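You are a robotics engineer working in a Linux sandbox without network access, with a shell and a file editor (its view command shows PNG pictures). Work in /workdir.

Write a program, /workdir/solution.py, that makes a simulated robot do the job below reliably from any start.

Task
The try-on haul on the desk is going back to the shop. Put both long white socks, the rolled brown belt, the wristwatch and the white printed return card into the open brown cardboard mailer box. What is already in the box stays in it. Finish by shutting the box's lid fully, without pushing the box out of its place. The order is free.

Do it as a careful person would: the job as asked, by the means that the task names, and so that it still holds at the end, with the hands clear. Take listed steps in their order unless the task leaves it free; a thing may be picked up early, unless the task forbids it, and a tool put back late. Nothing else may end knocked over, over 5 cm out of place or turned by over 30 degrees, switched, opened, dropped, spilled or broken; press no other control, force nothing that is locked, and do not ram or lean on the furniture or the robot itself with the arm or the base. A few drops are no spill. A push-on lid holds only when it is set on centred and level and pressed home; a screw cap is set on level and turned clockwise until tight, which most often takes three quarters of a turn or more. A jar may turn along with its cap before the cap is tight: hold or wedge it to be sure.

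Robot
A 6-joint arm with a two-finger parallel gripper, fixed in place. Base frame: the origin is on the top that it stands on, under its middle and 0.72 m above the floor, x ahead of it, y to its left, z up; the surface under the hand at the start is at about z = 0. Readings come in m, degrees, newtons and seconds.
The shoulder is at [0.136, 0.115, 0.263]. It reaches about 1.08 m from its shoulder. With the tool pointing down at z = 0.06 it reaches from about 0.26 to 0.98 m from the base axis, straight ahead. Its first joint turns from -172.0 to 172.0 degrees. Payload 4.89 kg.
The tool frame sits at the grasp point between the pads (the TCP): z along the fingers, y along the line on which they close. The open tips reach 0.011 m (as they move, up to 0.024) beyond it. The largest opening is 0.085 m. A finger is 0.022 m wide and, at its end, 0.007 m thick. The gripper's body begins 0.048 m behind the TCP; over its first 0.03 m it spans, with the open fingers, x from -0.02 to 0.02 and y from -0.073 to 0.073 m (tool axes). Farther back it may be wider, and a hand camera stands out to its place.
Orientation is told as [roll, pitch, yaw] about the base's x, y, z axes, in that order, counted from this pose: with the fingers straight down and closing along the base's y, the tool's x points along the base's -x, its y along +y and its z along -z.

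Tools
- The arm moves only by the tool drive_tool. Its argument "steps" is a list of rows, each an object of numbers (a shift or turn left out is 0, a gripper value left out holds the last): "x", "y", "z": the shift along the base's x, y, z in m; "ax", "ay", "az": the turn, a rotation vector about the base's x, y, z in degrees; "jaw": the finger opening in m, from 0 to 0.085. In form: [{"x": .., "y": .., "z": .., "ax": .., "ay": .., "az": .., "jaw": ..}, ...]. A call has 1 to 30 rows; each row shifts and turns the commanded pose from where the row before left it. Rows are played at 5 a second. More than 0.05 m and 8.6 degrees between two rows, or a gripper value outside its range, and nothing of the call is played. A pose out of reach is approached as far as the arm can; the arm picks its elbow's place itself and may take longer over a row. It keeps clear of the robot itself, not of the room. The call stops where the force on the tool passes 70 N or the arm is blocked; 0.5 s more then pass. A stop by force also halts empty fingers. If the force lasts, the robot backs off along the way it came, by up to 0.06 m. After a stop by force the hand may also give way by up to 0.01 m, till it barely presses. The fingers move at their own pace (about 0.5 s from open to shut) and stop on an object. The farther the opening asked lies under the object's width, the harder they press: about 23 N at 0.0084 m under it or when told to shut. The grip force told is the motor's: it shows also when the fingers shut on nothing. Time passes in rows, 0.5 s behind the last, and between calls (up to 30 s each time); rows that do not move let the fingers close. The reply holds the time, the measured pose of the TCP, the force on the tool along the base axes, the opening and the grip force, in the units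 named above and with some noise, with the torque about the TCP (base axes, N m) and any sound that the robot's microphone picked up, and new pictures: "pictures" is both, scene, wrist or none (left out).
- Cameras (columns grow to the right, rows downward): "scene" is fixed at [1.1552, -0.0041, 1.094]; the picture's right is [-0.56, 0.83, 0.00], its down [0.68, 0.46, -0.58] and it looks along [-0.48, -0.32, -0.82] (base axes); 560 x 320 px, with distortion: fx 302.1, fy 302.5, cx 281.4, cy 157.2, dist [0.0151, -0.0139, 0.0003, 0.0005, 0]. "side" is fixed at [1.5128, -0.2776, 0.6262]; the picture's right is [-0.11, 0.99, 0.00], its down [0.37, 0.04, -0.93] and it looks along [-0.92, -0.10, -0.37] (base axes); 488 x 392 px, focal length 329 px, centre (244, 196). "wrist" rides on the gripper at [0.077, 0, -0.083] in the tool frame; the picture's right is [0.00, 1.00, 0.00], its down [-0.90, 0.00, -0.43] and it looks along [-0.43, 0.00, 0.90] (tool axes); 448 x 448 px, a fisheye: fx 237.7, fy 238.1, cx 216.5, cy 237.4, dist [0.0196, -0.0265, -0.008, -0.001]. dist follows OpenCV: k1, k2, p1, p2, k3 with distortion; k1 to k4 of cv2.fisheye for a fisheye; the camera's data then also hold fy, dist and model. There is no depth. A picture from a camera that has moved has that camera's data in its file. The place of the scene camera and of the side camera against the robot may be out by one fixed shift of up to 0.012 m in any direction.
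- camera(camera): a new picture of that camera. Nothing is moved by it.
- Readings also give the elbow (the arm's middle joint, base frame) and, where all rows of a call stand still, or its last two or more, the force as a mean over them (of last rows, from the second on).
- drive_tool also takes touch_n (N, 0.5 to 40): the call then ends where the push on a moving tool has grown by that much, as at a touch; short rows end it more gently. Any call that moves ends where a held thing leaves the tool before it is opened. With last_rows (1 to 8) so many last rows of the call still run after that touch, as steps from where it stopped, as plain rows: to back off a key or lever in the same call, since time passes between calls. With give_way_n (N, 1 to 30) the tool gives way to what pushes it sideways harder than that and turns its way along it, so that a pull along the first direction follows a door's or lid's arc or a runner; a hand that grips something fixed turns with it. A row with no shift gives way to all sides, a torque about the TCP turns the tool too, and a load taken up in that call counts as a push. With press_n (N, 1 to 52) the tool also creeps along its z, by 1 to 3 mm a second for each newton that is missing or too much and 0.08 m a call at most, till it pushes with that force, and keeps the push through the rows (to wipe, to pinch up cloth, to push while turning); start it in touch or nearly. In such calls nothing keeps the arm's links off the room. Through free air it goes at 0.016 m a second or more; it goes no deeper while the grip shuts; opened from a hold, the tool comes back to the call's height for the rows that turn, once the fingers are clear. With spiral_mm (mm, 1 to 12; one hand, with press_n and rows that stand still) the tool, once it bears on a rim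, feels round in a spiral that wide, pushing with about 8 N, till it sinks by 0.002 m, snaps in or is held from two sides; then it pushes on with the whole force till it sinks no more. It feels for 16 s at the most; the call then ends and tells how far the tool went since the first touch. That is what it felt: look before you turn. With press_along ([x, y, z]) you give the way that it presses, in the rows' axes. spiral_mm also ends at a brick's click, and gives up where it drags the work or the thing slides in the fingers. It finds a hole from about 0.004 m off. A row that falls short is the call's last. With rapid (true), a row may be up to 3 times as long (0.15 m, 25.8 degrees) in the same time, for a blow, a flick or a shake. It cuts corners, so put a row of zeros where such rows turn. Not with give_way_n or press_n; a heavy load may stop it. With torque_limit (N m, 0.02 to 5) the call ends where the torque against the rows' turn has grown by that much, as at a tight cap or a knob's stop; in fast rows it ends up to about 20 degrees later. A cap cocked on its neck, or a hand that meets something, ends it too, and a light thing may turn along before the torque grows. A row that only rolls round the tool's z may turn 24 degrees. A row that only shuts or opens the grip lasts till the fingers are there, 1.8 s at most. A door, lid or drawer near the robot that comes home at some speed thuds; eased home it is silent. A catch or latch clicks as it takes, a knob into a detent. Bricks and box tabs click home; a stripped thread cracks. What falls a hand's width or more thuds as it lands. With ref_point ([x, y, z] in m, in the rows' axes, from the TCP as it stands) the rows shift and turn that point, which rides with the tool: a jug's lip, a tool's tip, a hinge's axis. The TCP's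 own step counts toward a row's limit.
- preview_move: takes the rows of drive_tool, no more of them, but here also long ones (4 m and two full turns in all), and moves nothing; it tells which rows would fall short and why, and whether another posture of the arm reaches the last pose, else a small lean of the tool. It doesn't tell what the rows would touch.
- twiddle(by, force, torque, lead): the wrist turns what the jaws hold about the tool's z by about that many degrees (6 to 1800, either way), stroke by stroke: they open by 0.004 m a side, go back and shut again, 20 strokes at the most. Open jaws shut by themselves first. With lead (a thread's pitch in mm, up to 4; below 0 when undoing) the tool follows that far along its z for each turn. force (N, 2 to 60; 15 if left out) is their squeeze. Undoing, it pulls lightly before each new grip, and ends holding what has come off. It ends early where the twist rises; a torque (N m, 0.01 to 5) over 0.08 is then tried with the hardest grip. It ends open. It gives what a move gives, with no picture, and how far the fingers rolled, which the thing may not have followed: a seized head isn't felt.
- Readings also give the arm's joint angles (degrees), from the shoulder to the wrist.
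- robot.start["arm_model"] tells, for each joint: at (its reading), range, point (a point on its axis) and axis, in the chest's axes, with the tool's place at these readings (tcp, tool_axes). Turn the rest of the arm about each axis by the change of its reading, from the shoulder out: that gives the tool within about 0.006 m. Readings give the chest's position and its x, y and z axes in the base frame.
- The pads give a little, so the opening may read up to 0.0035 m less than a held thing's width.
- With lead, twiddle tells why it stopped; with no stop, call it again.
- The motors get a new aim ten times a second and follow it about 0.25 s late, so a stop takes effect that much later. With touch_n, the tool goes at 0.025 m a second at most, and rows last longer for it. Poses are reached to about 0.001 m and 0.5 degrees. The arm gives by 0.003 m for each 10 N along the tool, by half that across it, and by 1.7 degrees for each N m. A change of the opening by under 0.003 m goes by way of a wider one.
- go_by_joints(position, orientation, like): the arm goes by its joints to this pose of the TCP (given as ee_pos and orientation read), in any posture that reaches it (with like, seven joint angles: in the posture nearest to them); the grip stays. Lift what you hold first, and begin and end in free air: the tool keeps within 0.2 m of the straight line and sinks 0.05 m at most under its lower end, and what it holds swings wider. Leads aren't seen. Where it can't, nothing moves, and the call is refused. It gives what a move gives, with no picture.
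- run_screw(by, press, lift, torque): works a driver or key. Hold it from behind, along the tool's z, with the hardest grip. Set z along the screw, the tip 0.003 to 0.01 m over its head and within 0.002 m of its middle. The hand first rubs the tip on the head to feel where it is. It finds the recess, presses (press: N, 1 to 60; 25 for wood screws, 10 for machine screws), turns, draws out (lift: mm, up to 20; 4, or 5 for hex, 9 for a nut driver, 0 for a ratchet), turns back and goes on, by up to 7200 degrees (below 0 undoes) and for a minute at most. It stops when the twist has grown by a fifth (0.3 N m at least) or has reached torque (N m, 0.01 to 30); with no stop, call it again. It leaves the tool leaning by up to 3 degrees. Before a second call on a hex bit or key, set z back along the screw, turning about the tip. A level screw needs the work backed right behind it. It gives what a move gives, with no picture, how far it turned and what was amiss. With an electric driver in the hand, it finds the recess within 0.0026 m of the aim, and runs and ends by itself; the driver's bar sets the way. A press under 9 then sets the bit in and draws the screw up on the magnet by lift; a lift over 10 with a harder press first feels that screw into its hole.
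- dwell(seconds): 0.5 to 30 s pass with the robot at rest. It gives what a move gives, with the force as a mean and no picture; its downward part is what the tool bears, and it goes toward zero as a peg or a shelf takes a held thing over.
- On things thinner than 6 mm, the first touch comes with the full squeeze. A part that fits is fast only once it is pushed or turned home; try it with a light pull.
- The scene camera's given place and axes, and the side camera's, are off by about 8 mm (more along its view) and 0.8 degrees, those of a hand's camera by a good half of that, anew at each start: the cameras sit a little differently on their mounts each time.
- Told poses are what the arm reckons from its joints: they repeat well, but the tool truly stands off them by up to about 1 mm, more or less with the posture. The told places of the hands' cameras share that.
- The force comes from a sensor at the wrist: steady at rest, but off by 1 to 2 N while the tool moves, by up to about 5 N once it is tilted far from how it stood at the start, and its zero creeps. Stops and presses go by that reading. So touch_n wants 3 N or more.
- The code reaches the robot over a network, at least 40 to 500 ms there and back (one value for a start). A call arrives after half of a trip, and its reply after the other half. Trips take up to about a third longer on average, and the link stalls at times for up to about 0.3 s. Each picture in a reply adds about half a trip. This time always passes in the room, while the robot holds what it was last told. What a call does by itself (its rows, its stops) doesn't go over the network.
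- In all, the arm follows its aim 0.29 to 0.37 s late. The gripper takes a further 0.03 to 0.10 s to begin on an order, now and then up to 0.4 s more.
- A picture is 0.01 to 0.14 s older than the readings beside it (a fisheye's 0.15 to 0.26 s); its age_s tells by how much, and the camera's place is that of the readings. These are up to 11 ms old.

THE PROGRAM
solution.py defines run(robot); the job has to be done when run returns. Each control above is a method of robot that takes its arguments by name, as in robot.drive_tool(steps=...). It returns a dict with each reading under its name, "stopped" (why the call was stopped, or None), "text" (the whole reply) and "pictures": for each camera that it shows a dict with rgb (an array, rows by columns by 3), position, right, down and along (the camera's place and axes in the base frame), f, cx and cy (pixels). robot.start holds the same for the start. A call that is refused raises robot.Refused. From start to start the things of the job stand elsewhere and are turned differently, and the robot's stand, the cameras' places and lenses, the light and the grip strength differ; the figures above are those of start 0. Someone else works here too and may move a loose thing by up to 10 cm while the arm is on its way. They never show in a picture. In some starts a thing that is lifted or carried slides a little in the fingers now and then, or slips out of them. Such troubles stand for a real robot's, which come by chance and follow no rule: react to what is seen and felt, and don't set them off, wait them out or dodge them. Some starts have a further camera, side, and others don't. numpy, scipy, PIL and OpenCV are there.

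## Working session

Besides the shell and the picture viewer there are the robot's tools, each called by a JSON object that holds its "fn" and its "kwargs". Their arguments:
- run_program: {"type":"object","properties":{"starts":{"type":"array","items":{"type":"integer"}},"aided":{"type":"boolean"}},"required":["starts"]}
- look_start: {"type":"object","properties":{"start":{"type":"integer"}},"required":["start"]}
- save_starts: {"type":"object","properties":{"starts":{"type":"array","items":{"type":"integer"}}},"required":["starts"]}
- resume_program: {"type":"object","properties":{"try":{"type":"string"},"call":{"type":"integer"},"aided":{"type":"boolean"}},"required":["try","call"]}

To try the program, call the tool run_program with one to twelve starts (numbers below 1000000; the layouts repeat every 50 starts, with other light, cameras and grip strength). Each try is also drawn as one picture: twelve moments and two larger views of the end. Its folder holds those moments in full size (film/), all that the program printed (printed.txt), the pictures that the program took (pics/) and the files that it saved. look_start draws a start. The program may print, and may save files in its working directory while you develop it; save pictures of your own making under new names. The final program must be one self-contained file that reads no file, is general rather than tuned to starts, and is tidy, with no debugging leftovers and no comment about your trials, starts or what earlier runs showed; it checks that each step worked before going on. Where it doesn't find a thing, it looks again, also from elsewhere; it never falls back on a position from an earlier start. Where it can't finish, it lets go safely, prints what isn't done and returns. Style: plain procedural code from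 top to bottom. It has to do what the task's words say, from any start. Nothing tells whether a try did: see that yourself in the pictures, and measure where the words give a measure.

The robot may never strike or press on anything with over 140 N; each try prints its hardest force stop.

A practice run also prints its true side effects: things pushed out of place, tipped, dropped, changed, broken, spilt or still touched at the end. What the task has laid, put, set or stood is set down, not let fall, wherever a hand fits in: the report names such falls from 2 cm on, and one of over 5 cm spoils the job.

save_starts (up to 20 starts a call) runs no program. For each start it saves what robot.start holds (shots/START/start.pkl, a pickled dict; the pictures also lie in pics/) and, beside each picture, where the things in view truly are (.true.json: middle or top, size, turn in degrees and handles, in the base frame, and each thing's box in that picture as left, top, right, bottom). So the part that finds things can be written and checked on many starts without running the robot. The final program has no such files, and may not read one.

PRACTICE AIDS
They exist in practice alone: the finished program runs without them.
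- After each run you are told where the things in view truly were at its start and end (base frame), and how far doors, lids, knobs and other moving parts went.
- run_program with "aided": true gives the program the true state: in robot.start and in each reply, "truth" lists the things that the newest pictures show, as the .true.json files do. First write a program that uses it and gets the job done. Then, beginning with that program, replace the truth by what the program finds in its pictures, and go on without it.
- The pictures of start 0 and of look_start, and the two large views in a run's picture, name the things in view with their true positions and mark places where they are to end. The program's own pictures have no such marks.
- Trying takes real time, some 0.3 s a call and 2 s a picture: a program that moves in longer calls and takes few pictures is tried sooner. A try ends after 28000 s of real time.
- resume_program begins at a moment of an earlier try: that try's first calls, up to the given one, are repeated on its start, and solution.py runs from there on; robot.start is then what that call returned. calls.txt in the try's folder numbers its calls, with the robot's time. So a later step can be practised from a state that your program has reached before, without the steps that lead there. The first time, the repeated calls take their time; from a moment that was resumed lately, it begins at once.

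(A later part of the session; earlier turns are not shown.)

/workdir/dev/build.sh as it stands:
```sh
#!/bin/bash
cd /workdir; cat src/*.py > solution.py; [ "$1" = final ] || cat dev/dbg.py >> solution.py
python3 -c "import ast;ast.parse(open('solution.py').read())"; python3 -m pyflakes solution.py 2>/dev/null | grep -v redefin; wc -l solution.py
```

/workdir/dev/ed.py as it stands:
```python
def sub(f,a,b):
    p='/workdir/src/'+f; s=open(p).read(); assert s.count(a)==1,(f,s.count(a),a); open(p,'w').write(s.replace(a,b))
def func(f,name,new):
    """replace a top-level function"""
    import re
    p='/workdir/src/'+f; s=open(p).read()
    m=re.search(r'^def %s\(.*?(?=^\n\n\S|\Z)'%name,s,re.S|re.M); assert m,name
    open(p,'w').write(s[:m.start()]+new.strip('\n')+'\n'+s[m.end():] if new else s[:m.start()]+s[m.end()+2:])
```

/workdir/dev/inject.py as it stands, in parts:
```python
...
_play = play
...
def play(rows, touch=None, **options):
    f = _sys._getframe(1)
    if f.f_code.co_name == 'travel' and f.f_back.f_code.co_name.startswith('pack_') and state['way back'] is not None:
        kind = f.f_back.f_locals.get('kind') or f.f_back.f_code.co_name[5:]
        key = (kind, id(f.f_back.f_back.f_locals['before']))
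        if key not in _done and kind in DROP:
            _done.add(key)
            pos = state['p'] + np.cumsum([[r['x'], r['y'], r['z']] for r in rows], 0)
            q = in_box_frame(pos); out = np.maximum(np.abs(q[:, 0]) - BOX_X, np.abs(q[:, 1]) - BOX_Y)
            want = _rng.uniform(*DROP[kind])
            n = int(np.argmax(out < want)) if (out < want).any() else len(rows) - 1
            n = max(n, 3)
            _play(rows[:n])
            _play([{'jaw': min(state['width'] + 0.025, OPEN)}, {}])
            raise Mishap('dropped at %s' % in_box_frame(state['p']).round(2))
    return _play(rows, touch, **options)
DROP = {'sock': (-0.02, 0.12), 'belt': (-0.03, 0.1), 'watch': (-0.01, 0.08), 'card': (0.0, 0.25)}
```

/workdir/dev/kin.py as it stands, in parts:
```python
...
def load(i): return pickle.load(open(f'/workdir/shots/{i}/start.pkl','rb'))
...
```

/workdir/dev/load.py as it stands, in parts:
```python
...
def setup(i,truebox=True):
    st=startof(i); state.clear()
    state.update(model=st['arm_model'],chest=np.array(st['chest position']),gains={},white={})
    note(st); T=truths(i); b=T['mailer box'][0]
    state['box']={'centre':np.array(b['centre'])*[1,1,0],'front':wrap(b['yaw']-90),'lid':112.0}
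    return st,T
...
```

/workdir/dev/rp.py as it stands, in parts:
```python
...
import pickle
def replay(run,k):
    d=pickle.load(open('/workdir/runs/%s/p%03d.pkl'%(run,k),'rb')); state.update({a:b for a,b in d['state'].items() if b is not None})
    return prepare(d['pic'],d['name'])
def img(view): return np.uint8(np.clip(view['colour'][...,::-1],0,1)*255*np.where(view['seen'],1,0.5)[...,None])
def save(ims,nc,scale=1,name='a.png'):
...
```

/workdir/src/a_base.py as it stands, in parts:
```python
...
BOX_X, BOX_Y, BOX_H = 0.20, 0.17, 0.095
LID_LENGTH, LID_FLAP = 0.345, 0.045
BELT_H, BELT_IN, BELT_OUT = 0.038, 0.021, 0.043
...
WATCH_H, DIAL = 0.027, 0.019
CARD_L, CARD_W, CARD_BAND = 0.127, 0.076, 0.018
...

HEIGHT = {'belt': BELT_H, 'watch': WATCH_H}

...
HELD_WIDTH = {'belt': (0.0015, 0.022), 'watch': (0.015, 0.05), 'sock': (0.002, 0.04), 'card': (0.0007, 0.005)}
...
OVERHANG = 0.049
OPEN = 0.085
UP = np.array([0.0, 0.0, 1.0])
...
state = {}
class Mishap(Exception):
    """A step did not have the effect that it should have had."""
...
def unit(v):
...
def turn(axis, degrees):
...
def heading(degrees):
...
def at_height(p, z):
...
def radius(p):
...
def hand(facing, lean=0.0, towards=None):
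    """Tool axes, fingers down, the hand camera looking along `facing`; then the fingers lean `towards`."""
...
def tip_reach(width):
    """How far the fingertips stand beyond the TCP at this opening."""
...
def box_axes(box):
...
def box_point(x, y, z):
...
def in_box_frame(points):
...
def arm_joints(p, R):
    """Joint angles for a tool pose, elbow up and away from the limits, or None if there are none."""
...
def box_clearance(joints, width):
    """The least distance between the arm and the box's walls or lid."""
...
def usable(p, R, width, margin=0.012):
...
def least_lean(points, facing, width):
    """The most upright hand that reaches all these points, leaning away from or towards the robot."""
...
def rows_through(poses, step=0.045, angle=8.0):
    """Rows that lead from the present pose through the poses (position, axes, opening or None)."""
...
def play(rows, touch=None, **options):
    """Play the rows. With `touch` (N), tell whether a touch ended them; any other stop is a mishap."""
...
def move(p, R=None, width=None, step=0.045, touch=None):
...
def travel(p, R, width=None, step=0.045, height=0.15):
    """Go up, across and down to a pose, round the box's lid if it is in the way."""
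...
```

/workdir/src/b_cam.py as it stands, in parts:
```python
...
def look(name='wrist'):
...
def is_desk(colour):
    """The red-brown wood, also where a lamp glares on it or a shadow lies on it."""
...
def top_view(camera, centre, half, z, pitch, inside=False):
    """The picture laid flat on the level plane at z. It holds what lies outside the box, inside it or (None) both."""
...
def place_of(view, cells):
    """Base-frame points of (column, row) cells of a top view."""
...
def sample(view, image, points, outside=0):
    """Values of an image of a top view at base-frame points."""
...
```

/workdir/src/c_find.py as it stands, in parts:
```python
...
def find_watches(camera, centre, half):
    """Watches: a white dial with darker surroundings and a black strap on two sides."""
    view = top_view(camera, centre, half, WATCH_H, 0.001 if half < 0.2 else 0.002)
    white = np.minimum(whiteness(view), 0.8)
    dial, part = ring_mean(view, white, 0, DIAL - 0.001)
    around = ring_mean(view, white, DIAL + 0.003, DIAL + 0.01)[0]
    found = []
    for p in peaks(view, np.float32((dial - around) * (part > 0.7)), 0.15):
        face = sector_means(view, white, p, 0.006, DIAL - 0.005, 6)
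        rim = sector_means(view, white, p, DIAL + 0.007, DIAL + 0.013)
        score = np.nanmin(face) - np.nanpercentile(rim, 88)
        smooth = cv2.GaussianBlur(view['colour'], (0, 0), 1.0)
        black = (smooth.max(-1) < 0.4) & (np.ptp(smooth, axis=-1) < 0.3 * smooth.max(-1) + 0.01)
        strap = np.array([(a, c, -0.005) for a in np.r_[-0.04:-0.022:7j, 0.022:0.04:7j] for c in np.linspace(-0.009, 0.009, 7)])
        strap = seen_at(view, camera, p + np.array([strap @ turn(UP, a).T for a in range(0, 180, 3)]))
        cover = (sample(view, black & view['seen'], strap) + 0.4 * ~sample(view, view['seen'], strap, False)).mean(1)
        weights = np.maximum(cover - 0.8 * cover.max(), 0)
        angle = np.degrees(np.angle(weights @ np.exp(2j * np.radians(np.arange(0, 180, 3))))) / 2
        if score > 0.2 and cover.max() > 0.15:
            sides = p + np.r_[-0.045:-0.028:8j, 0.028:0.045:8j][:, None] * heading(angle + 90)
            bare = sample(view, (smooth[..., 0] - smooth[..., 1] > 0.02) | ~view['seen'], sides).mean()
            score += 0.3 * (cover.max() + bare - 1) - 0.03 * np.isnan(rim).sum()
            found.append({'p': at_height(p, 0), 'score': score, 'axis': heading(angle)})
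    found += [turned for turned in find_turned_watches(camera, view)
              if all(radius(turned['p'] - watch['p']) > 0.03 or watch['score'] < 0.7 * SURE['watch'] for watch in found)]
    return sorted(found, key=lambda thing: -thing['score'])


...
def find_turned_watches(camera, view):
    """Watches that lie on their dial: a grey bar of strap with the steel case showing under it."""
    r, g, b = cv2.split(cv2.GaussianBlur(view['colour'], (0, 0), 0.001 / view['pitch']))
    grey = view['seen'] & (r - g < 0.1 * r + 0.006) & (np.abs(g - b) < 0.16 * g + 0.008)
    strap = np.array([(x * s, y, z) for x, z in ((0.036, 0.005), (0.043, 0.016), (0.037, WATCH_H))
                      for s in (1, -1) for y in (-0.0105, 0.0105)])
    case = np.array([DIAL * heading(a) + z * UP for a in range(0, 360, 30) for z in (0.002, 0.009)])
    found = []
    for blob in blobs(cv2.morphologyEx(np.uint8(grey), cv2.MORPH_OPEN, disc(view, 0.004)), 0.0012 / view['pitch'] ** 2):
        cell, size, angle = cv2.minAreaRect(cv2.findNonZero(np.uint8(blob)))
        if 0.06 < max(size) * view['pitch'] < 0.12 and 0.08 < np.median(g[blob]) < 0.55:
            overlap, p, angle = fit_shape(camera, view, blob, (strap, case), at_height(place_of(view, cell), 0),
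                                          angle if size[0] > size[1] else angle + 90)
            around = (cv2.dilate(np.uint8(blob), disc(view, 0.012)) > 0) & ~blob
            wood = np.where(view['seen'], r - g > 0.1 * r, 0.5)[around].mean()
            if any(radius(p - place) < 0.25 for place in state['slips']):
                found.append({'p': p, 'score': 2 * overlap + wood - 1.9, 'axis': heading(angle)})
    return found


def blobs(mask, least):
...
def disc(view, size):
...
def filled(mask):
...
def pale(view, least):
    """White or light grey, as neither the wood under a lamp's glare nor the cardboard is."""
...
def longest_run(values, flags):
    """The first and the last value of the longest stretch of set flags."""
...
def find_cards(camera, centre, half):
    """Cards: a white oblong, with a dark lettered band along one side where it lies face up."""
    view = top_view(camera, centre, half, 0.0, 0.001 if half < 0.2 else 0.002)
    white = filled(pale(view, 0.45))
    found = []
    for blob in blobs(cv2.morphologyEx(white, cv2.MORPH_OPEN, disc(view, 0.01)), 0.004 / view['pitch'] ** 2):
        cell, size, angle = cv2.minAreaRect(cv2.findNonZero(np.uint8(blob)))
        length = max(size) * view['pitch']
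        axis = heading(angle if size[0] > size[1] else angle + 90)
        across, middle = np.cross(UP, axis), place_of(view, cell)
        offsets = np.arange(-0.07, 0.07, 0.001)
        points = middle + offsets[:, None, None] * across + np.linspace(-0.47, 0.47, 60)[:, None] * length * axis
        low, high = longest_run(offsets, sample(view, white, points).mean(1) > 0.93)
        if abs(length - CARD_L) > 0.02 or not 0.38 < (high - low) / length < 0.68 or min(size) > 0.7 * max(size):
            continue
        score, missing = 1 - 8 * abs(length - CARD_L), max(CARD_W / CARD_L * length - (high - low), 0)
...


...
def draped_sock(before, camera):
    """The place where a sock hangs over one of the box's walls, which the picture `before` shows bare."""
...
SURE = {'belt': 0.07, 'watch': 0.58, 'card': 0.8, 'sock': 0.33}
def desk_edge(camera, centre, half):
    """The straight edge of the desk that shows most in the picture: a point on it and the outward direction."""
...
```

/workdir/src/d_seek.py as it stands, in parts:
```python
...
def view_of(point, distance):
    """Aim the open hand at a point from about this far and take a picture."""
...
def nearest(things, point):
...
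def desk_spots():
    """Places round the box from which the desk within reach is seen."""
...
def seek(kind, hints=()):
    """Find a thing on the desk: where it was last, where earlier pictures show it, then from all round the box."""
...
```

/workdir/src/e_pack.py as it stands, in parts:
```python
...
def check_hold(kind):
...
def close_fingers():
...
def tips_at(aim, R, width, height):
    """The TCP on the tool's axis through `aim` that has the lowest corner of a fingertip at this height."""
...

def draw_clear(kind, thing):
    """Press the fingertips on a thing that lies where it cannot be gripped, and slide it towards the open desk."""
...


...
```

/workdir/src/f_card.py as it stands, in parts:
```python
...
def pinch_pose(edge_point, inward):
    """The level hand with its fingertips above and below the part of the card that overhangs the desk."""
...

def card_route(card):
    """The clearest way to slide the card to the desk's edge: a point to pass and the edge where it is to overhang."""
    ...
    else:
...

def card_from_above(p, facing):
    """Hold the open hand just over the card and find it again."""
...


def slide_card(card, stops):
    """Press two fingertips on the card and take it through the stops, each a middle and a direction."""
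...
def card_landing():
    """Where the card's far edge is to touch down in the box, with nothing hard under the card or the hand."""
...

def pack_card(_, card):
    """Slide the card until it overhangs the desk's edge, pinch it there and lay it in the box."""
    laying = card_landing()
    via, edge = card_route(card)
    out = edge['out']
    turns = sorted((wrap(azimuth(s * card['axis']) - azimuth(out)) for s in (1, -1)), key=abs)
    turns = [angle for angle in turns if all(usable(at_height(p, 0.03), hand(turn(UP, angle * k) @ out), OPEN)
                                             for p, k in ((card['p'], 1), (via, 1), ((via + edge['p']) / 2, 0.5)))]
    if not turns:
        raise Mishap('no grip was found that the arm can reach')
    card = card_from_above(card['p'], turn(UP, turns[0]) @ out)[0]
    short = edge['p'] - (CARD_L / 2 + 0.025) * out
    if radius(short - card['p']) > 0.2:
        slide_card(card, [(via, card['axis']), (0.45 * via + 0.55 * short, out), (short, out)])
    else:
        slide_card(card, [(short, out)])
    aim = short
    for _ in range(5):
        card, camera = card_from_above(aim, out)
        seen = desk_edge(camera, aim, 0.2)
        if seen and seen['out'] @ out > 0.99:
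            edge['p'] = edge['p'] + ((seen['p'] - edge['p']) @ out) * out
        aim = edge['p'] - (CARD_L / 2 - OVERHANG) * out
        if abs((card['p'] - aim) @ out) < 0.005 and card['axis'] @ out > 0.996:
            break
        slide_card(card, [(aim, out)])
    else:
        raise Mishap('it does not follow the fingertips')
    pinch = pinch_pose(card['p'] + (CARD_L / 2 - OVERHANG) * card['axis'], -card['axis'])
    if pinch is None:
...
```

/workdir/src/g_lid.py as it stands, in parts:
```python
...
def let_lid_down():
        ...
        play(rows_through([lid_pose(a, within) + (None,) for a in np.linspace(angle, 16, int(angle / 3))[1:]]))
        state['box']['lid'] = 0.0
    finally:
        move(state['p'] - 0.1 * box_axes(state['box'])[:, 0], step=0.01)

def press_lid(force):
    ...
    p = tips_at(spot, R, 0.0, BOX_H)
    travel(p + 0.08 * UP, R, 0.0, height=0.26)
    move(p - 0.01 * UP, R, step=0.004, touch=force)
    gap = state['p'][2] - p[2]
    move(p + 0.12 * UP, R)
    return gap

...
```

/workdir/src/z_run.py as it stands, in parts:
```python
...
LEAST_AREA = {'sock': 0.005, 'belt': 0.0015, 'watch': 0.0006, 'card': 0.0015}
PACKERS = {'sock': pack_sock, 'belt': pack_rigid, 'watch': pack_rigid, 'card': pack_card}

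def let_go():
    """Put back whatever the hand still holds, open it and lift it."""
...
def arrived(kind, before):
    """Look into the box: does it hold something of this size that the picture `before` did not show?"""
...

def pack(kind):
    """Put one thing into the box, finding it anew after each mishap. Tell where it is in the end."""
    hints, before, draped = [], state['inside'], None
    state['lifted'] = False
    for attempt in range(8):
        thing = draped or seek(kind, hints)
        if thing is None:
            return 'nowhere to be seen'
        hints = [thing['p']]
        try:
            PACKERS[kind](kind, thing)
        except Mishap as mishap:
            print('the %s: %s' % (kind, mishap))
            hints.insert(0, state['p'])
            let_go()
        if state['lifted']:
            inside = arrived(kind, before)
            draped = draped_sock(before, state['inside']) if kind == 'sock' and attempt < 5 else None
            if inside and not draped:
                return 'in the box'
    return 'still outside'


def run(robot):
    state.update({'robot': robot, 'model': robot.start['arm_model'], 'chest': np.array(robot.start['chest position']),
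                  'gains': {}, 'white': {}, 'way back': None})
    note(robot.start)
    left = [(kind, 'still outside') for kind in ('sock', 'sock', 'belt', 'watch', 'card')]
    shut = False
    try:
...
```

```bash
cd /workdir/dev && cp -r ../src src_v2 && cat > t2.py <<'E'
from ed import *
# --- watch
sub('c_find.py',"'score': 2 * overlap + wood - 1.9,","'score': 2 * overlap + wood - 1.8,")
sub('c_find.py','''    """Watches that lie on their dial: a grey bar of strap with the steel case showing under it."""''',
 '''    """Watches that have slipped out and lie on their dial: a grey bar of strap with the steel case showing under it."""''')
sub('c_find.py','''    found += [turned for turned in find_turned_watches(camera, view)
              if all(radius(turned['p'] - watch['p']) > 0.03 or watch['score'] < 0.7 * SURE['watch'] for watch in found)]
''','''    found += [turned for turned in (find_turned_watches(camera, view) if state['slips'] else [])
              if all(radius(turned['p'] - watch['p']) > 0.03 or watch['score'] < 0.7 * SURE['watch'] for watch in found)]
''')
# --- card finder
sub('c_find.py','''        low, high = longest_run(offsets, sample(view, white, points).mean(1) > 0.93)
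''','''        hidden = np.minimum(1 - sample(view, seen, points).mean(1), 0.3)
        low, high = longest_run(offsets, sample(view, white & seen, points).mean(1) + hidden > 0.93)
''')
sub('c_find.py','''    white = filled(pale(view, 0.45))
    found = []
    for blob in blobs(cv2.morphologyEx(white''','''    white, seen = filled(pale(view, 0.45)), np.uint8(view['seen'])
    found = []
    for blob in blobs(cv2.morphologyEx(white''')
sub('a_base.py',"HEIGHT = {'belt': BELT_H, 'watch': WATCH_H}","HEIGHT = {'belt': BELT_H, 'watch': WATCH_H, 'card': 0.0}")
# --- sliding
func('e_pack.py','draw_clear','''
def slide(poses, step):
    """Keep the fingertips pressed on what they touch while they go through the poses, then lift them off."""
    rows = rows_through([(at_height(p, state['p'][2]), R, None) for p, R in poses], step, 6)
    try:
        play([{}] * 2 + rows, press_n=6, press_along=[0, 0, -1])
    finally:
        clear = state['p'] + 0.012 * UP
        try:
            move(clear, step=0.0041)
        except Mishap:
            move(clear, step=0.0041)


def draw_clear(kind, thing):
    """Press the fingertips on a thing that lies where it cannot be taken, and slide it towards the open desk."""
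    width, top = (0.056 if kind == 'belt' else 0.0), thing['p'] + HEIGHT[kind] * UP
    ways = [box_point(x, y, 0) - thing['p'] for x, y in ((-0.12, 0.36), (-0.36, 0.34), (-0.38, -0.05))]
    way = 0.07 * unit(min(ways, key=radius))
    for angle in range(0, 360, 30):
        R = least_lean([top + 0.02 * UP, top + 0.05 * UP, top + 0.02 * UP + way], heading(angle), width)
        if R is not None:
            p = tips_at(top, R, width, top[2])
            travel(p + 0.03 * UP, R, width)
            if move(p - 0.01 * UP, R, step=0.004, touch=3):
                slide([(p + way, R)], 0.01)
            return
''')
func('f_card.py','card_route','''
def sliding_pose(middle, axis, roll=0):
    """Two fingertips on the card, a little behind its middle, with the hand rolled by this much against it."""
    return middle - 0.012 * axis + tip_reach(0.035) * UP, hand(turn(UP, roll) @ axis)


def can_slide(stops, roll):
    """Whether the upright hand can take the card through the stops, each a middle and a direction."""
    wrist = None
    for (p, axis), (q, next_axis) in zip(stops, stops[1:]):
        for k in np.linspace(0, 1, 4):
            joints = arm_joints(*sliding_pose(p + k * (q - p), unit(axis + k * (next_axis - axis)), roll))
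            if joints is None or box_clearance(joints, 0.035) < 0.012 or (wrist and abs(joints[6] - wrist) > 90):
                return False
            wrist = joints[6]
    return True


def card_route(card):
    """The clearest way to slide the card to the desk's edge: its stops, the hand's roll and the edge there."""
    for spot in desk_spots():
        camera = view_of(spot, 0.32)
        edge = desk_edge(camera, spot, 0.4)
        if edge:
            break
    else:
        raise Mishap("the desk's edge was not found")
    out, along = edge['out'], np.cross(UP, edge['out'])
    axis = card['axis'] if card['axis'] @ out >= 0 else -card['axis']
    foot = card['p'] + ((edge['p'] - card['p']) @ out) * out
    views = [top_view(one, (card['p'] + foot) / 2, 0.5, 0.0, 0.004) for one in (camera, card['camera'])]
    view = views[0]
    clear = (views[0]['seen'] & is_desk(views[0]['colour'])) | (views[1]['seen'] & is_desk(views[1]['colour']))
    blocked = (views[0]['seen'] | views[1]['seen']) & ~clear & ((view['points'] - foot) @ out < -0.015)
    blocked &= np.linalg.norm(view['points'] - card['p'], axis=-1) > 0.082
    blocked = cv2.morphologyEx(np.uint8(blocked), cv2.MORPH_OPEN, np.ones((2, 2), np.uint8)) > 0
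    blocked |= (np.abs(in_box_frame(view['points'])[..., :2]) < (BOX_X + 0.03, BOX_Y + 0.03)).all(-1)
    room = cv2.distanceTransform(np.uint8(~blocked), cv2.DIST_L2, 5) * view['pitch']
    routes = []
    for shift in np.arange(-0.24, 0.25, 0.02):
        goal = foot + shift * along
        if radius(goal) < 0.4 or pinch_pose(goal, -out) is None or not usable(*sliding_pose(goal, out), OPEN):
            continue
        short = goal - (CARD_L / 2 + 0.025) * out
        for aside in np.arange(-0.15, 0.16, 0.03) if radius(short - card['p']) > 0.2 else [0]:
            via = card['p'] + 0.3 * (short - card['p']) + aside * along
            way = np.vstack([np.linspace(card['p'], via, 12), np.linspace(via, short, 24), np.linspace(short, goal, 4)])
            cost = 1000 * np.mean(np.maximum(0.1 - sample(view, room, way), 0) ** 2) + 0.1 * (abs(shift) + abs(aside))
            routes.append((cost, [(card['p'], axis), (via, axis), (0.45 * via + 0.55 * short, out), (short, out)], goal))
    rolls = [roll for roll in (0, 180, 90, -90) if usable(card['p'] + 0.04 * UP, hand(turn(UP, roll) @ axis), OPEN)]
    for _, stops, goal in sorted(routes, key=lambda route: route[0])[:150]:
        for roll in rolls:
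            if can_slide(stops, roll):
                return stops, roll, {'p': goal, 'out': out}
    return None
''')
func('f_card.py','card_from_above','''
def card_from_above(p, axis, roll=0):
    """Hold the open hand just over the card and find it again."""
    for height in (0.06, 0.1):
        travel(at_height(p, height), hand(turn(UP, roll) @ axis), OPEN, height=0.1)
        camera = look()
        card = nearest([card for card in find_cards(camera, p, 0.17) if card['score'] > 0.7], p)
        if card is not None and radius(card['p'] - p) < 0.04:
            return {**card, 'axis': card['axis'] * np.sign(card['axis'] @ axis), 'camera': camera}
    raise Mishap('it is no longer where it was')
''')
func('f_card.py','slide_card','''
def slide_card(card, stops, roll=0):
    """Press two fingertips on the card and take it through the stops."""
    p, R = sliding_pose(card['p'], card['axis'], roll)
    move(p + 0.008 * UP, R, 0.035, step=0.02)
    if not move(p - 0.008 * UP, R, step=0.002, touch=3) or state['p'][2] > p[2] + 0.005:
        raise Mishap('the fingertips did not come down on it')
    slide([sliding_pose(middle, axis, roll) for middle, axis in stops], 0.02)


def bring_to_edge(card):
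    """Slide the card until it overhangs the desk's edge. Tell where it crosses the edge, and its direction."""
    route = card_route(card)
    if route is None:
        draw_clear('card', card)
        raise Mishap('it lay where the hand cannot slide it')
    stops, roll, edge = route
    out, aim = edge['out'], stops[-1][0]
    if radius(card['p'] - edge['p'] + 0.04 * out) < 0.05 and stops[0][1] @ out > 0.96:
        aim = card['p']
    else:
        slide_card(card_from_above(*stops[0], roll), stops[1:], roll)
    for tolerance in (0.005, 0.005, 0.005, 0.007, 0.009, 0.011):
        card = card_from_above(aim, out)
        seen = desk_edge(card['camera'], aim, 0.2)
        if seen and seen['out'] @ out > 0.99:
            edge['p'] = edge['p'] + ((seen['p'] - edge['p']) @ out) * out
        aim = edge['p'] - (CARD_L / 2 - OVERHANG) * out
        lacking = (aim - card['p']) @ out
        if -0.007 < lacking < tolerance and card['axis'] @ out > 1 - tolerance:
            return card['p'] + (CARD_L / 2 - OVERHANG + max(lacking - 0.003, 0)) * card['axis'], card['axis']
        slide_card(card, [(aim, out)])
    raise Mishap('it does not follow the fingertips')
''')
func('f_card.py','pack_card','''
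def pack_card(_, card):
    """Slide the card to the desk's edge, pinch it where it overhangs and lay it in the box."""
    laying = card_landing()
    edge_point, out = bring_to_edge(card)
    pinch = pinch_pose(edge_point, -out)
    if pinch is None:
        draw_clear('card', {'p': edge_point - 0.03 * out})
        raise Mishap('it lay where the hand cannot grip it')
    p, R = pinch
    travel(p + 0.07 * out, R, 0.04)
    if move(p, R, step=0.005, touch=6):
        move(p + 0.07 * out)
        raise Mishap("the fingers met something at the desk's edge")
    close_fingers()
    if state['width'] < HELD_WIDTH['card'][0]:
        play(rows_through([(p, R, 0.04), (p + 0.07 * out, R, None)], 0.015))
        raise Mishap('the fingers missed it')
    state['way back'] = [(p + 0.06 * UP, R, None), (p, R, None), (p, R, 0.04), (p + 0.07 * out, R, None)]
    check_hold('card')
    play(rows_through([(p + 0.035 * UP, R, None), (p + 0.1 * UP - 0.05 * out, R, None)], 0.015))
    check_hold('card')
    travel(*laying[0], step=0.03, height=0.23)
    move(*laying[1], step=0.02)
    check_hold('card')
    state['way back'] = None
    play(rows_through(laying[2:-1], 0.008, 4))
    move(*laying[-1], step=0.02)
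''')
# --- lid
sub('g_lid.py','''    state['box']['lid'] = 0.0
    along = box_axes(state['box'])[:, 0]
    spot''','''    ajar = LID_LENGTH * np.sin(np.radians(state['box']['lid']))
    state['box']['lid'] = 0.0
    along = box_axes(state['box'])[:, 0]
    spot''')
sub('g_lid.py','''    travel(p + 0.08 * UP, R, 0.0, height=0.26)
''','''    travel(p + (0.06 + ajar) * UP, R, 0.0, height=0.26 + ajar)
''')
sub('g_lid.py','''    move(p + 0.12 * UP, R)
''','''    move(p + (0.12 + ajar) * UP, R)
''')
# --- job
func('z_run.py','pack','''
def pack(kind):
    """Put one thing into the box, finding it anew after each mishap. Tell where it is in the end."""
    hints, before, draped = [], state['inside'], None
    state['lifted'] = False
    for attempt in range(8):
        thing = draped or seek(kind, hints)
        if thing is None:
            return 'nowhere to be seen'
        hints, draped = [thing['p']], None
        try:
            PACKERS[kind](kind, thing)
        except Mishap as mishap:
            print('the %s: %s' % (kind, mishap))
            hints.insert(0, state['p'])
            if state['lifted'] and kind == 'watch':
                state['slips'] += hints
            let_go()
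        try:
            if state['lifted']:
                inside = arrived(kind, before)
                draped = draped_sock(before, state['inside']) if kind == 'sock' and attempt < 5 else None
                if inside and not draped:
                    return 'in the box'
        except Mishap as mishap:
            print('while looking into the box: %s' % mishap)
            let_go()
    return 'still outside'
''')
sub('z_run.py',"'way back': None})","'way back': None, 'slips': []})")
E
python3 t2.py; sed -i "s/gains={},white={})/gains={},white={},slips=[])/" load.py; sed -i "s/^def replay(run,k):/def replay(run,k):\n    state.setdefault('slips',[])/" rp.py; ./build.sh; python3 reg.py card 016_start8 | tr ' ' '\n' | grep -v '^$' | tail -32 | head -14 | tr '\n' ' '; python3 reg.py card 015_start1 015_start3 015_start10 012_start2
```

```text
1503 solution.py
49@0.06(-0.40,0.43)=1.45 51@0.18(-0.43,0.43)=1.46 52@0.31(-0.44,0.43)=0.96 53@0.06(-0.43,0.43)=1.45 55@0.18(-0.46,0.43)=1.46 56@0.31(-0.46,0.43)=0.96 58@0.18(-0.46,0.43)=1.46 59@0.31(-0.46,0.43)=0.95 61@0.18(-0.46,0.43)=1.46 62@0.31(-0.46,0.43)=0.96 64@0.18(-0.46,0.43)=1.46 65@0.31(-0.46,0.43)=0.96 66@0.29(-0.46,0.43)=0.95 72@0.27(-0.45,0.43)=1.46 015_start1 3@0.38(-0.37,-0.14)=1.50 23@0.18(-0.37,-0.16)=1.50 24@0.32(-0.37,-0.15)=1.49 25@0.06(-0.37,-0.15)=1.49 26@0.06(-0.35,0.43)=1.48 27@0.06(-0.35,0.50)=1.48
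015_start3 3@0.38(-0.38,-0.13)=1.49 11@0.30(-0.37,-0.15)=1.47 23@0.18(-0.37,-0.16)=1.49 24@0.32(-0.37,-0.15)=1.48 25@0.06(-0.37,-0.16)=1.50 26@0.06(-0.35,0.43)=1.50 27@0.06(-0.35,0.50)=1.50
015_start10 3@0.38(-0.36,-0.15)=1.50 21@0.18(-0.37,-0.16)=1.49 22@0.31(-0.38,-0.14)=1.49 23@0.06(-0.38,-0.15)=1.47 24@0.06(-0.26,0.43)=1.47 25@0.06(-0.26,0.50)=1.47
012_start2 3@0.38(-0.38,-0.15)=1.46 25@0.16(-0.36,-0.16)=1.44 26@0.32(-0.36,-0.18)=1.43 27@0.06(-0.36,-0.16)=1.41 28@0.06(-0.36,0.43)=1.41 29@0.06(-0.36,0.51)=1.40 30@0.06(-0.36,0.51)=1.41
```

```bash
cd /workdir/dev && cat > t.py <<'E'
from rp import *
ims=[]
for k in (46,50,54):
    c=replay('016_start8',k); v=top_view(c,state['p'],0.12,0.0,0.001); ims+=[img(v), filled(pale(v,0.45))*255]
    print(k,len(find_cards(c,state['p'],0.17)))
    white=filled(pale(v,0.45))
    for blob in blobs(cv2.morphologyEx(white, cv2.MORPH_OPEN, disc(v, 0.01)), 0.004 / v['pitch'] ** 2): print(cv2.minAreaRect(cv2.findNonZero(np.uint8(blob))))
save(ims,6,1)
E
python3 t.py
```

```text
46 0
((99.77008056640625, 105.54315185546875), (70.37145233154297, 136.8387451171875), 41.081748962402344)
50 0
((95.30357360839844, 98.6873779296875), (68.17149353027344, 137.56065368652344), 40.544395446777344)
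54 0
((91.6721420288086, 97.28646087646484), (62.386199951171875, 133.39990234375), 46.46879959106445)
```

View /workdir/dev/a.png

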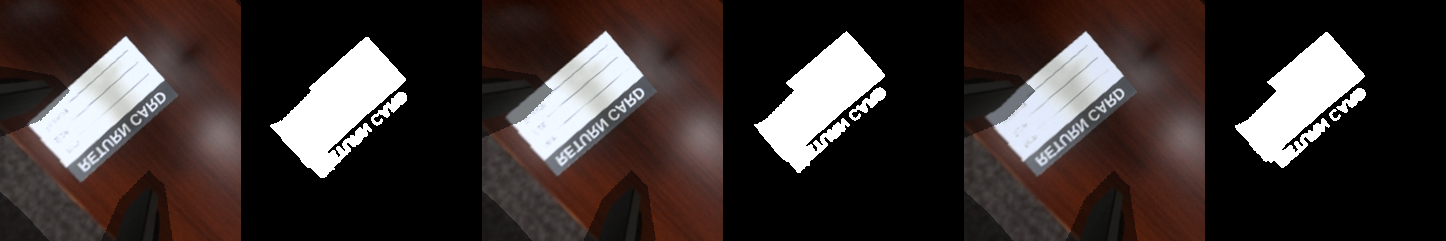

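```bash
cd /workdir/dev && cat > t2.py <<'E'
from ed import *
func('c_find.py','find_cards','''
def measure_card(view, white, blob):
    """The card that a white blob is part of, or None. Face up, it has a dark lettered band along one side."""
    cell, size, angle = cv2.minAreaRect(cv2.findNonZero(np.uint8(blob)))
    length = max(size) * view['pitch']
    axis = heading(angle if size[0] > size[1] else angle + 90)
    across, middle = np.cross(UP, axis), place_of(view, cell)
    offsets = np.arange(-0.07, 0.07, 0.001)
    points = middle + offsets[:, None, None] * across + np.linspace(-0.47, 0.47, 60)[:, None] * length * axis
    hidden = np.minimum(1 - sample(view, view['seen'], points).mean(1), 0.45)
    low, high = longest_run(offsets, sample(view, white * view['seen'], points).mean(1) + hidden > 0.93)
    if abs(length - CARD_L) > 0.02 or not 0.38 < (high - low) / length < 0.68 or min(size) > 0.7 * max(size):
        return None
    score, missing = 1 - 8 * abs(length - CARD_L), max(CARD_W / CARD_L * length - (high - low), 0)
    if missing > 0.01:
        red, _, blue = cv2.split(view['colour'])
        printed = sample(view, np.float32(red - blue < 0.03 + 0.15 * red) + white, points).mean(1)
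        below, above = (printed[np.abs(offsets - band) < CARD_BAND / 3].mean()
                        for band in (low - CARD_BAND / 2, high + CARD_BAND / 2))
        if max(below, above) < 0.6:
            return None
        low, high = (low - missing, high) if below > above else (low, high + missing)
        score += 0.5
    return {'p': middle + (low + high) / 2 * across, 'axis': axis, 'score': score}


def find_cards(camera, centre, half):
    """Cards: white oblongs of the right size, told from the glare on the wood at two levels of brightness."""
    view = top_view(camera, centre, half, 0.0, 0.001 if half < 0.2 else 0.002)
    cards, found = [], []
    for level in (0.45, 0.58):
        white = filled(pale(view, level))
        solid = cv2.morphologyEx(white, cv2.MORPH_OPEN, disc(view, 0.01))
        cards += [measure_card(view, white, blob) for blob in blobs(solid, 0.004 / view['pitch'] ** 2)]
    for card in sorted(filter(None, cards), key=lambda thing: -thing['score']):
        if all(radius(card['p'] - other['p']) > 0.04 for other in found):
            found.append(card)
    return found
''')
E
python3 t2.py; ./build.sh; python3 reg.py card 016_start8 | tr ' ' '\n' | grep '@0.06' | tr '\n' ' '; python3 reg.py card 015_start1 015_start3 015_start10 012_start2 015_start6 015_start9 012_start0; cat > t.py <<'E'
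from rp import *
import time
# route planning for displaced cards
for run,kc,ke in (('016_start8',38,39),('015_start1',23,24)):
    cc=replay(run,kc); ce=replay(run,ke)
    def view_of(*a): return ce
    import load; load.view_of=view_of
    for xy,a in (((-0.37,-0.155),3),((-0.28,-0.155),3),((-0.47,-0.155),30),((-0.37,-0.25),-20),((-0.354,-0.118),-16),((-0.457,0.427),94),((-0.52,0.3),10),((-0.25,0.1),50),((-0.1,0.23),10),((0.1,0.3),60),((-0.39,0.5),92)):
        card={'p':box_point(*xy,0),'axis':box_axes(state['box'])@heading(a),'camera':cc}
        t=time.time(); r=card_route(card)
        print(xy,a,'%.1fs'%(time.time()-t),r and ([in_box_frame(s[0])[:2].round(2).tolist() for s in r[0][1::2]],r[1]))
E
python3 t.py
```

```text
1512 solution.py
40@0.06(-0.37,-0.16)=1.46 41@0.06(-0.37,0.42)=1.46 42@0.06(-0.38,0.49)=1.45 45@0.06(-0.39,0.49)=1.46 46@0.06(-0.41,0.43)=1.45 49@0.06(-0.41,0.43)=1.46 50@0.06(-0.43,0.43)=1.45 53@0.06(-0.43,0.43)=1.46 54@0.06(-0.46,0.43)=1.46 015_start1 3@0.38(-0.37,-0.14)=1.50 23@0.18(-0.37,-0.16)=1.50 24@0.32(-0.37,-0.15)=1.49 25@0.06(-0.37,-0.15)=1.49 26@0.06(-0.35,0.43)=1.48 27@0.06(-0.35,0.50)=1.48
015_start3 3@0.38(-0.38,-0.13)=1.49 11@0.30(-0.37,-0.15)=1.48 23@0.18(-0.37,-0.16)=1.49 24@0.32(-0.37,-0.16)=1.48 25@0.06(-0.37,-0.16)=1.50 26@0.06(-0.35,0.43)=1.50 27@0.06(-0.35,0.50)=1.50
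015_start10 3@0.38(-0.36,-0.15)=1.50 21@0.18(-0.37,-0.16)=1.49 22@0.31(-0.38,-0.14)=1.49 23@0.06(-0.38,-0.15)=1.47 24@0.06(-0.26,0.43)=1.47 25@0.06(-0.26,0.50)=1.47
012_start2 3@0.38(-0.38,-0.15)=1.47 25@0.16(-0.36,-0.16)=1.44 26@0.32(-0.36,-0.18)=1.45 27@0.06(-0.36,-0.16)=1.41 28@0.06(-0.36,0.43)=1.42 29@0.06(-0.36,0.51)=1.42 30@0.06(-0.36,0.51)=1.42
015_start6 3@0.38(-0.37,-0.15)=1.50 19@0.18(-0.37,-0.16)=1.50 20@0.31(-0.38,-0.15)=1.50 21@0.06(-0.37,-0.16)=1.50 22@0.06(-0.24,0.43)=1.49 23@0.06(-0.24,0.50)=1.49
015_start9 3@0.38(-0.38,-0.16)=1.47 9@0.27(-0.36,-0.17)=1.46 23@0.18(-0.37,-0.16)=1.44 25@0.06(-0.37,-0.16)=1.41 26@0.06(-0.23,0.43)=1.39 27@0.06(-0.24,0.51)=1.41
012_start0 3@0.38(-0.37,-0.15)=1.50 17@0.16(-0.37,-0.16)=1.49 18@0.32(-0.37,-0.16)=1.49 19@0.06(-0.37,-0.16)=1.50 20@0.06(-0.32,0.43)=1.50 21@0.06(-0.32,0.51)=1.49
(-0.37, -0.155) 3 0.2s ([[-0.37, 0.02], [-0.37, 0.43]], 0)
(-0.28, -0.155) 3 0.2s ([[-0.34, 0.02], [-0.26, 0.43]], 0)
(-0.47, -0.155) 30 0.1s ([[-0.53, 0.02], [-0.37, 0.43]], 0)
(-0.37, -0.25) -20 0.2s ([[-0.52, -0.05], [-0.38, 0.43]], 180)
(-0.354, -0.118) -16 0.2s ([[-0.36, 0.04], [-0.36, 0.43]], 180)
(-0.457, 0.427) 94 0.1s None
(-0.52, 0.3) 10 0.1s None
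(-0.25, 0.1) 50 0.2s None
(-0.1, 0.23) 10 0.3s ([[0.04, 0.29], [-0.14, 0.43]], -90)
(0.1, 0.3) 60 0.3s ([[0.06, 0.34], [-0.12, 0.43]], 0)
(-0.39, 0.5) 92 0.2s ([[-0.39, 0.48], [-0.39, 0.42]], 0)
(-0.37, -0.155) 3 0.2s ([[-0.36, 0.02], [-0.35, 0.43]], 0)
(-0.28, -0.155) 3 0.2s ([[-0.33, 0.02], [-0.34, 0.43]], 0)
(-0.47, -0.155) 30 0.2s ([[-0.51, 0.02], [-0.31, 0.43]], 0)
(-0.37, -0.25) -20 0.2s ([[-0.51, -0.05], [-0.35, 0.43]], 180)
(-0.354, -0.118) -16 0.2s ([[-0.35, 0.05], [-0.35, 0.43]], 180)
(-0.457, 0.427) 94 0.2s ([[-0.37, 0.43], [-0.26, 0.43]], 0)
(-0.52, 0.3) 10 0.1s ([[-0.5, 0.34], [-0.44, 0.43]], 0)
(-0.25, 0.1) 50 0.2s None
(-0.1, 0.23) 10 0.3s ([[-0.32, 0.29], [-0.34, 0.43]], -90)
(0.1, 0.3) 60 0.3s None
(-0.39, 0.5) 92 0.2s ([[-0.39, 0.48], [-0.39, 0.43]], 0)
```

```bash
cd /workdir/dev && python3 - <<'E'
s=open('inject.py').read()
s=s.replace("""            _play([{'jaw': min(state['width'] + 0.025, OPEN)}, {}])
""","""            try:
                _play([{'jaw': min(state['width'] + 0.012, OPEN)}] + [{}] * 4)
                _play([{'jaw': 0.0}, {}])
            except Mishap: pass
""").replace("DROP = {'sock': (-0.02, 0.12), ","DROP = {")
open('inject.py','w').write(s)
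E
./build.sh; cat inject.py >> ../solution.py
```

```text
1512 solution.py
```

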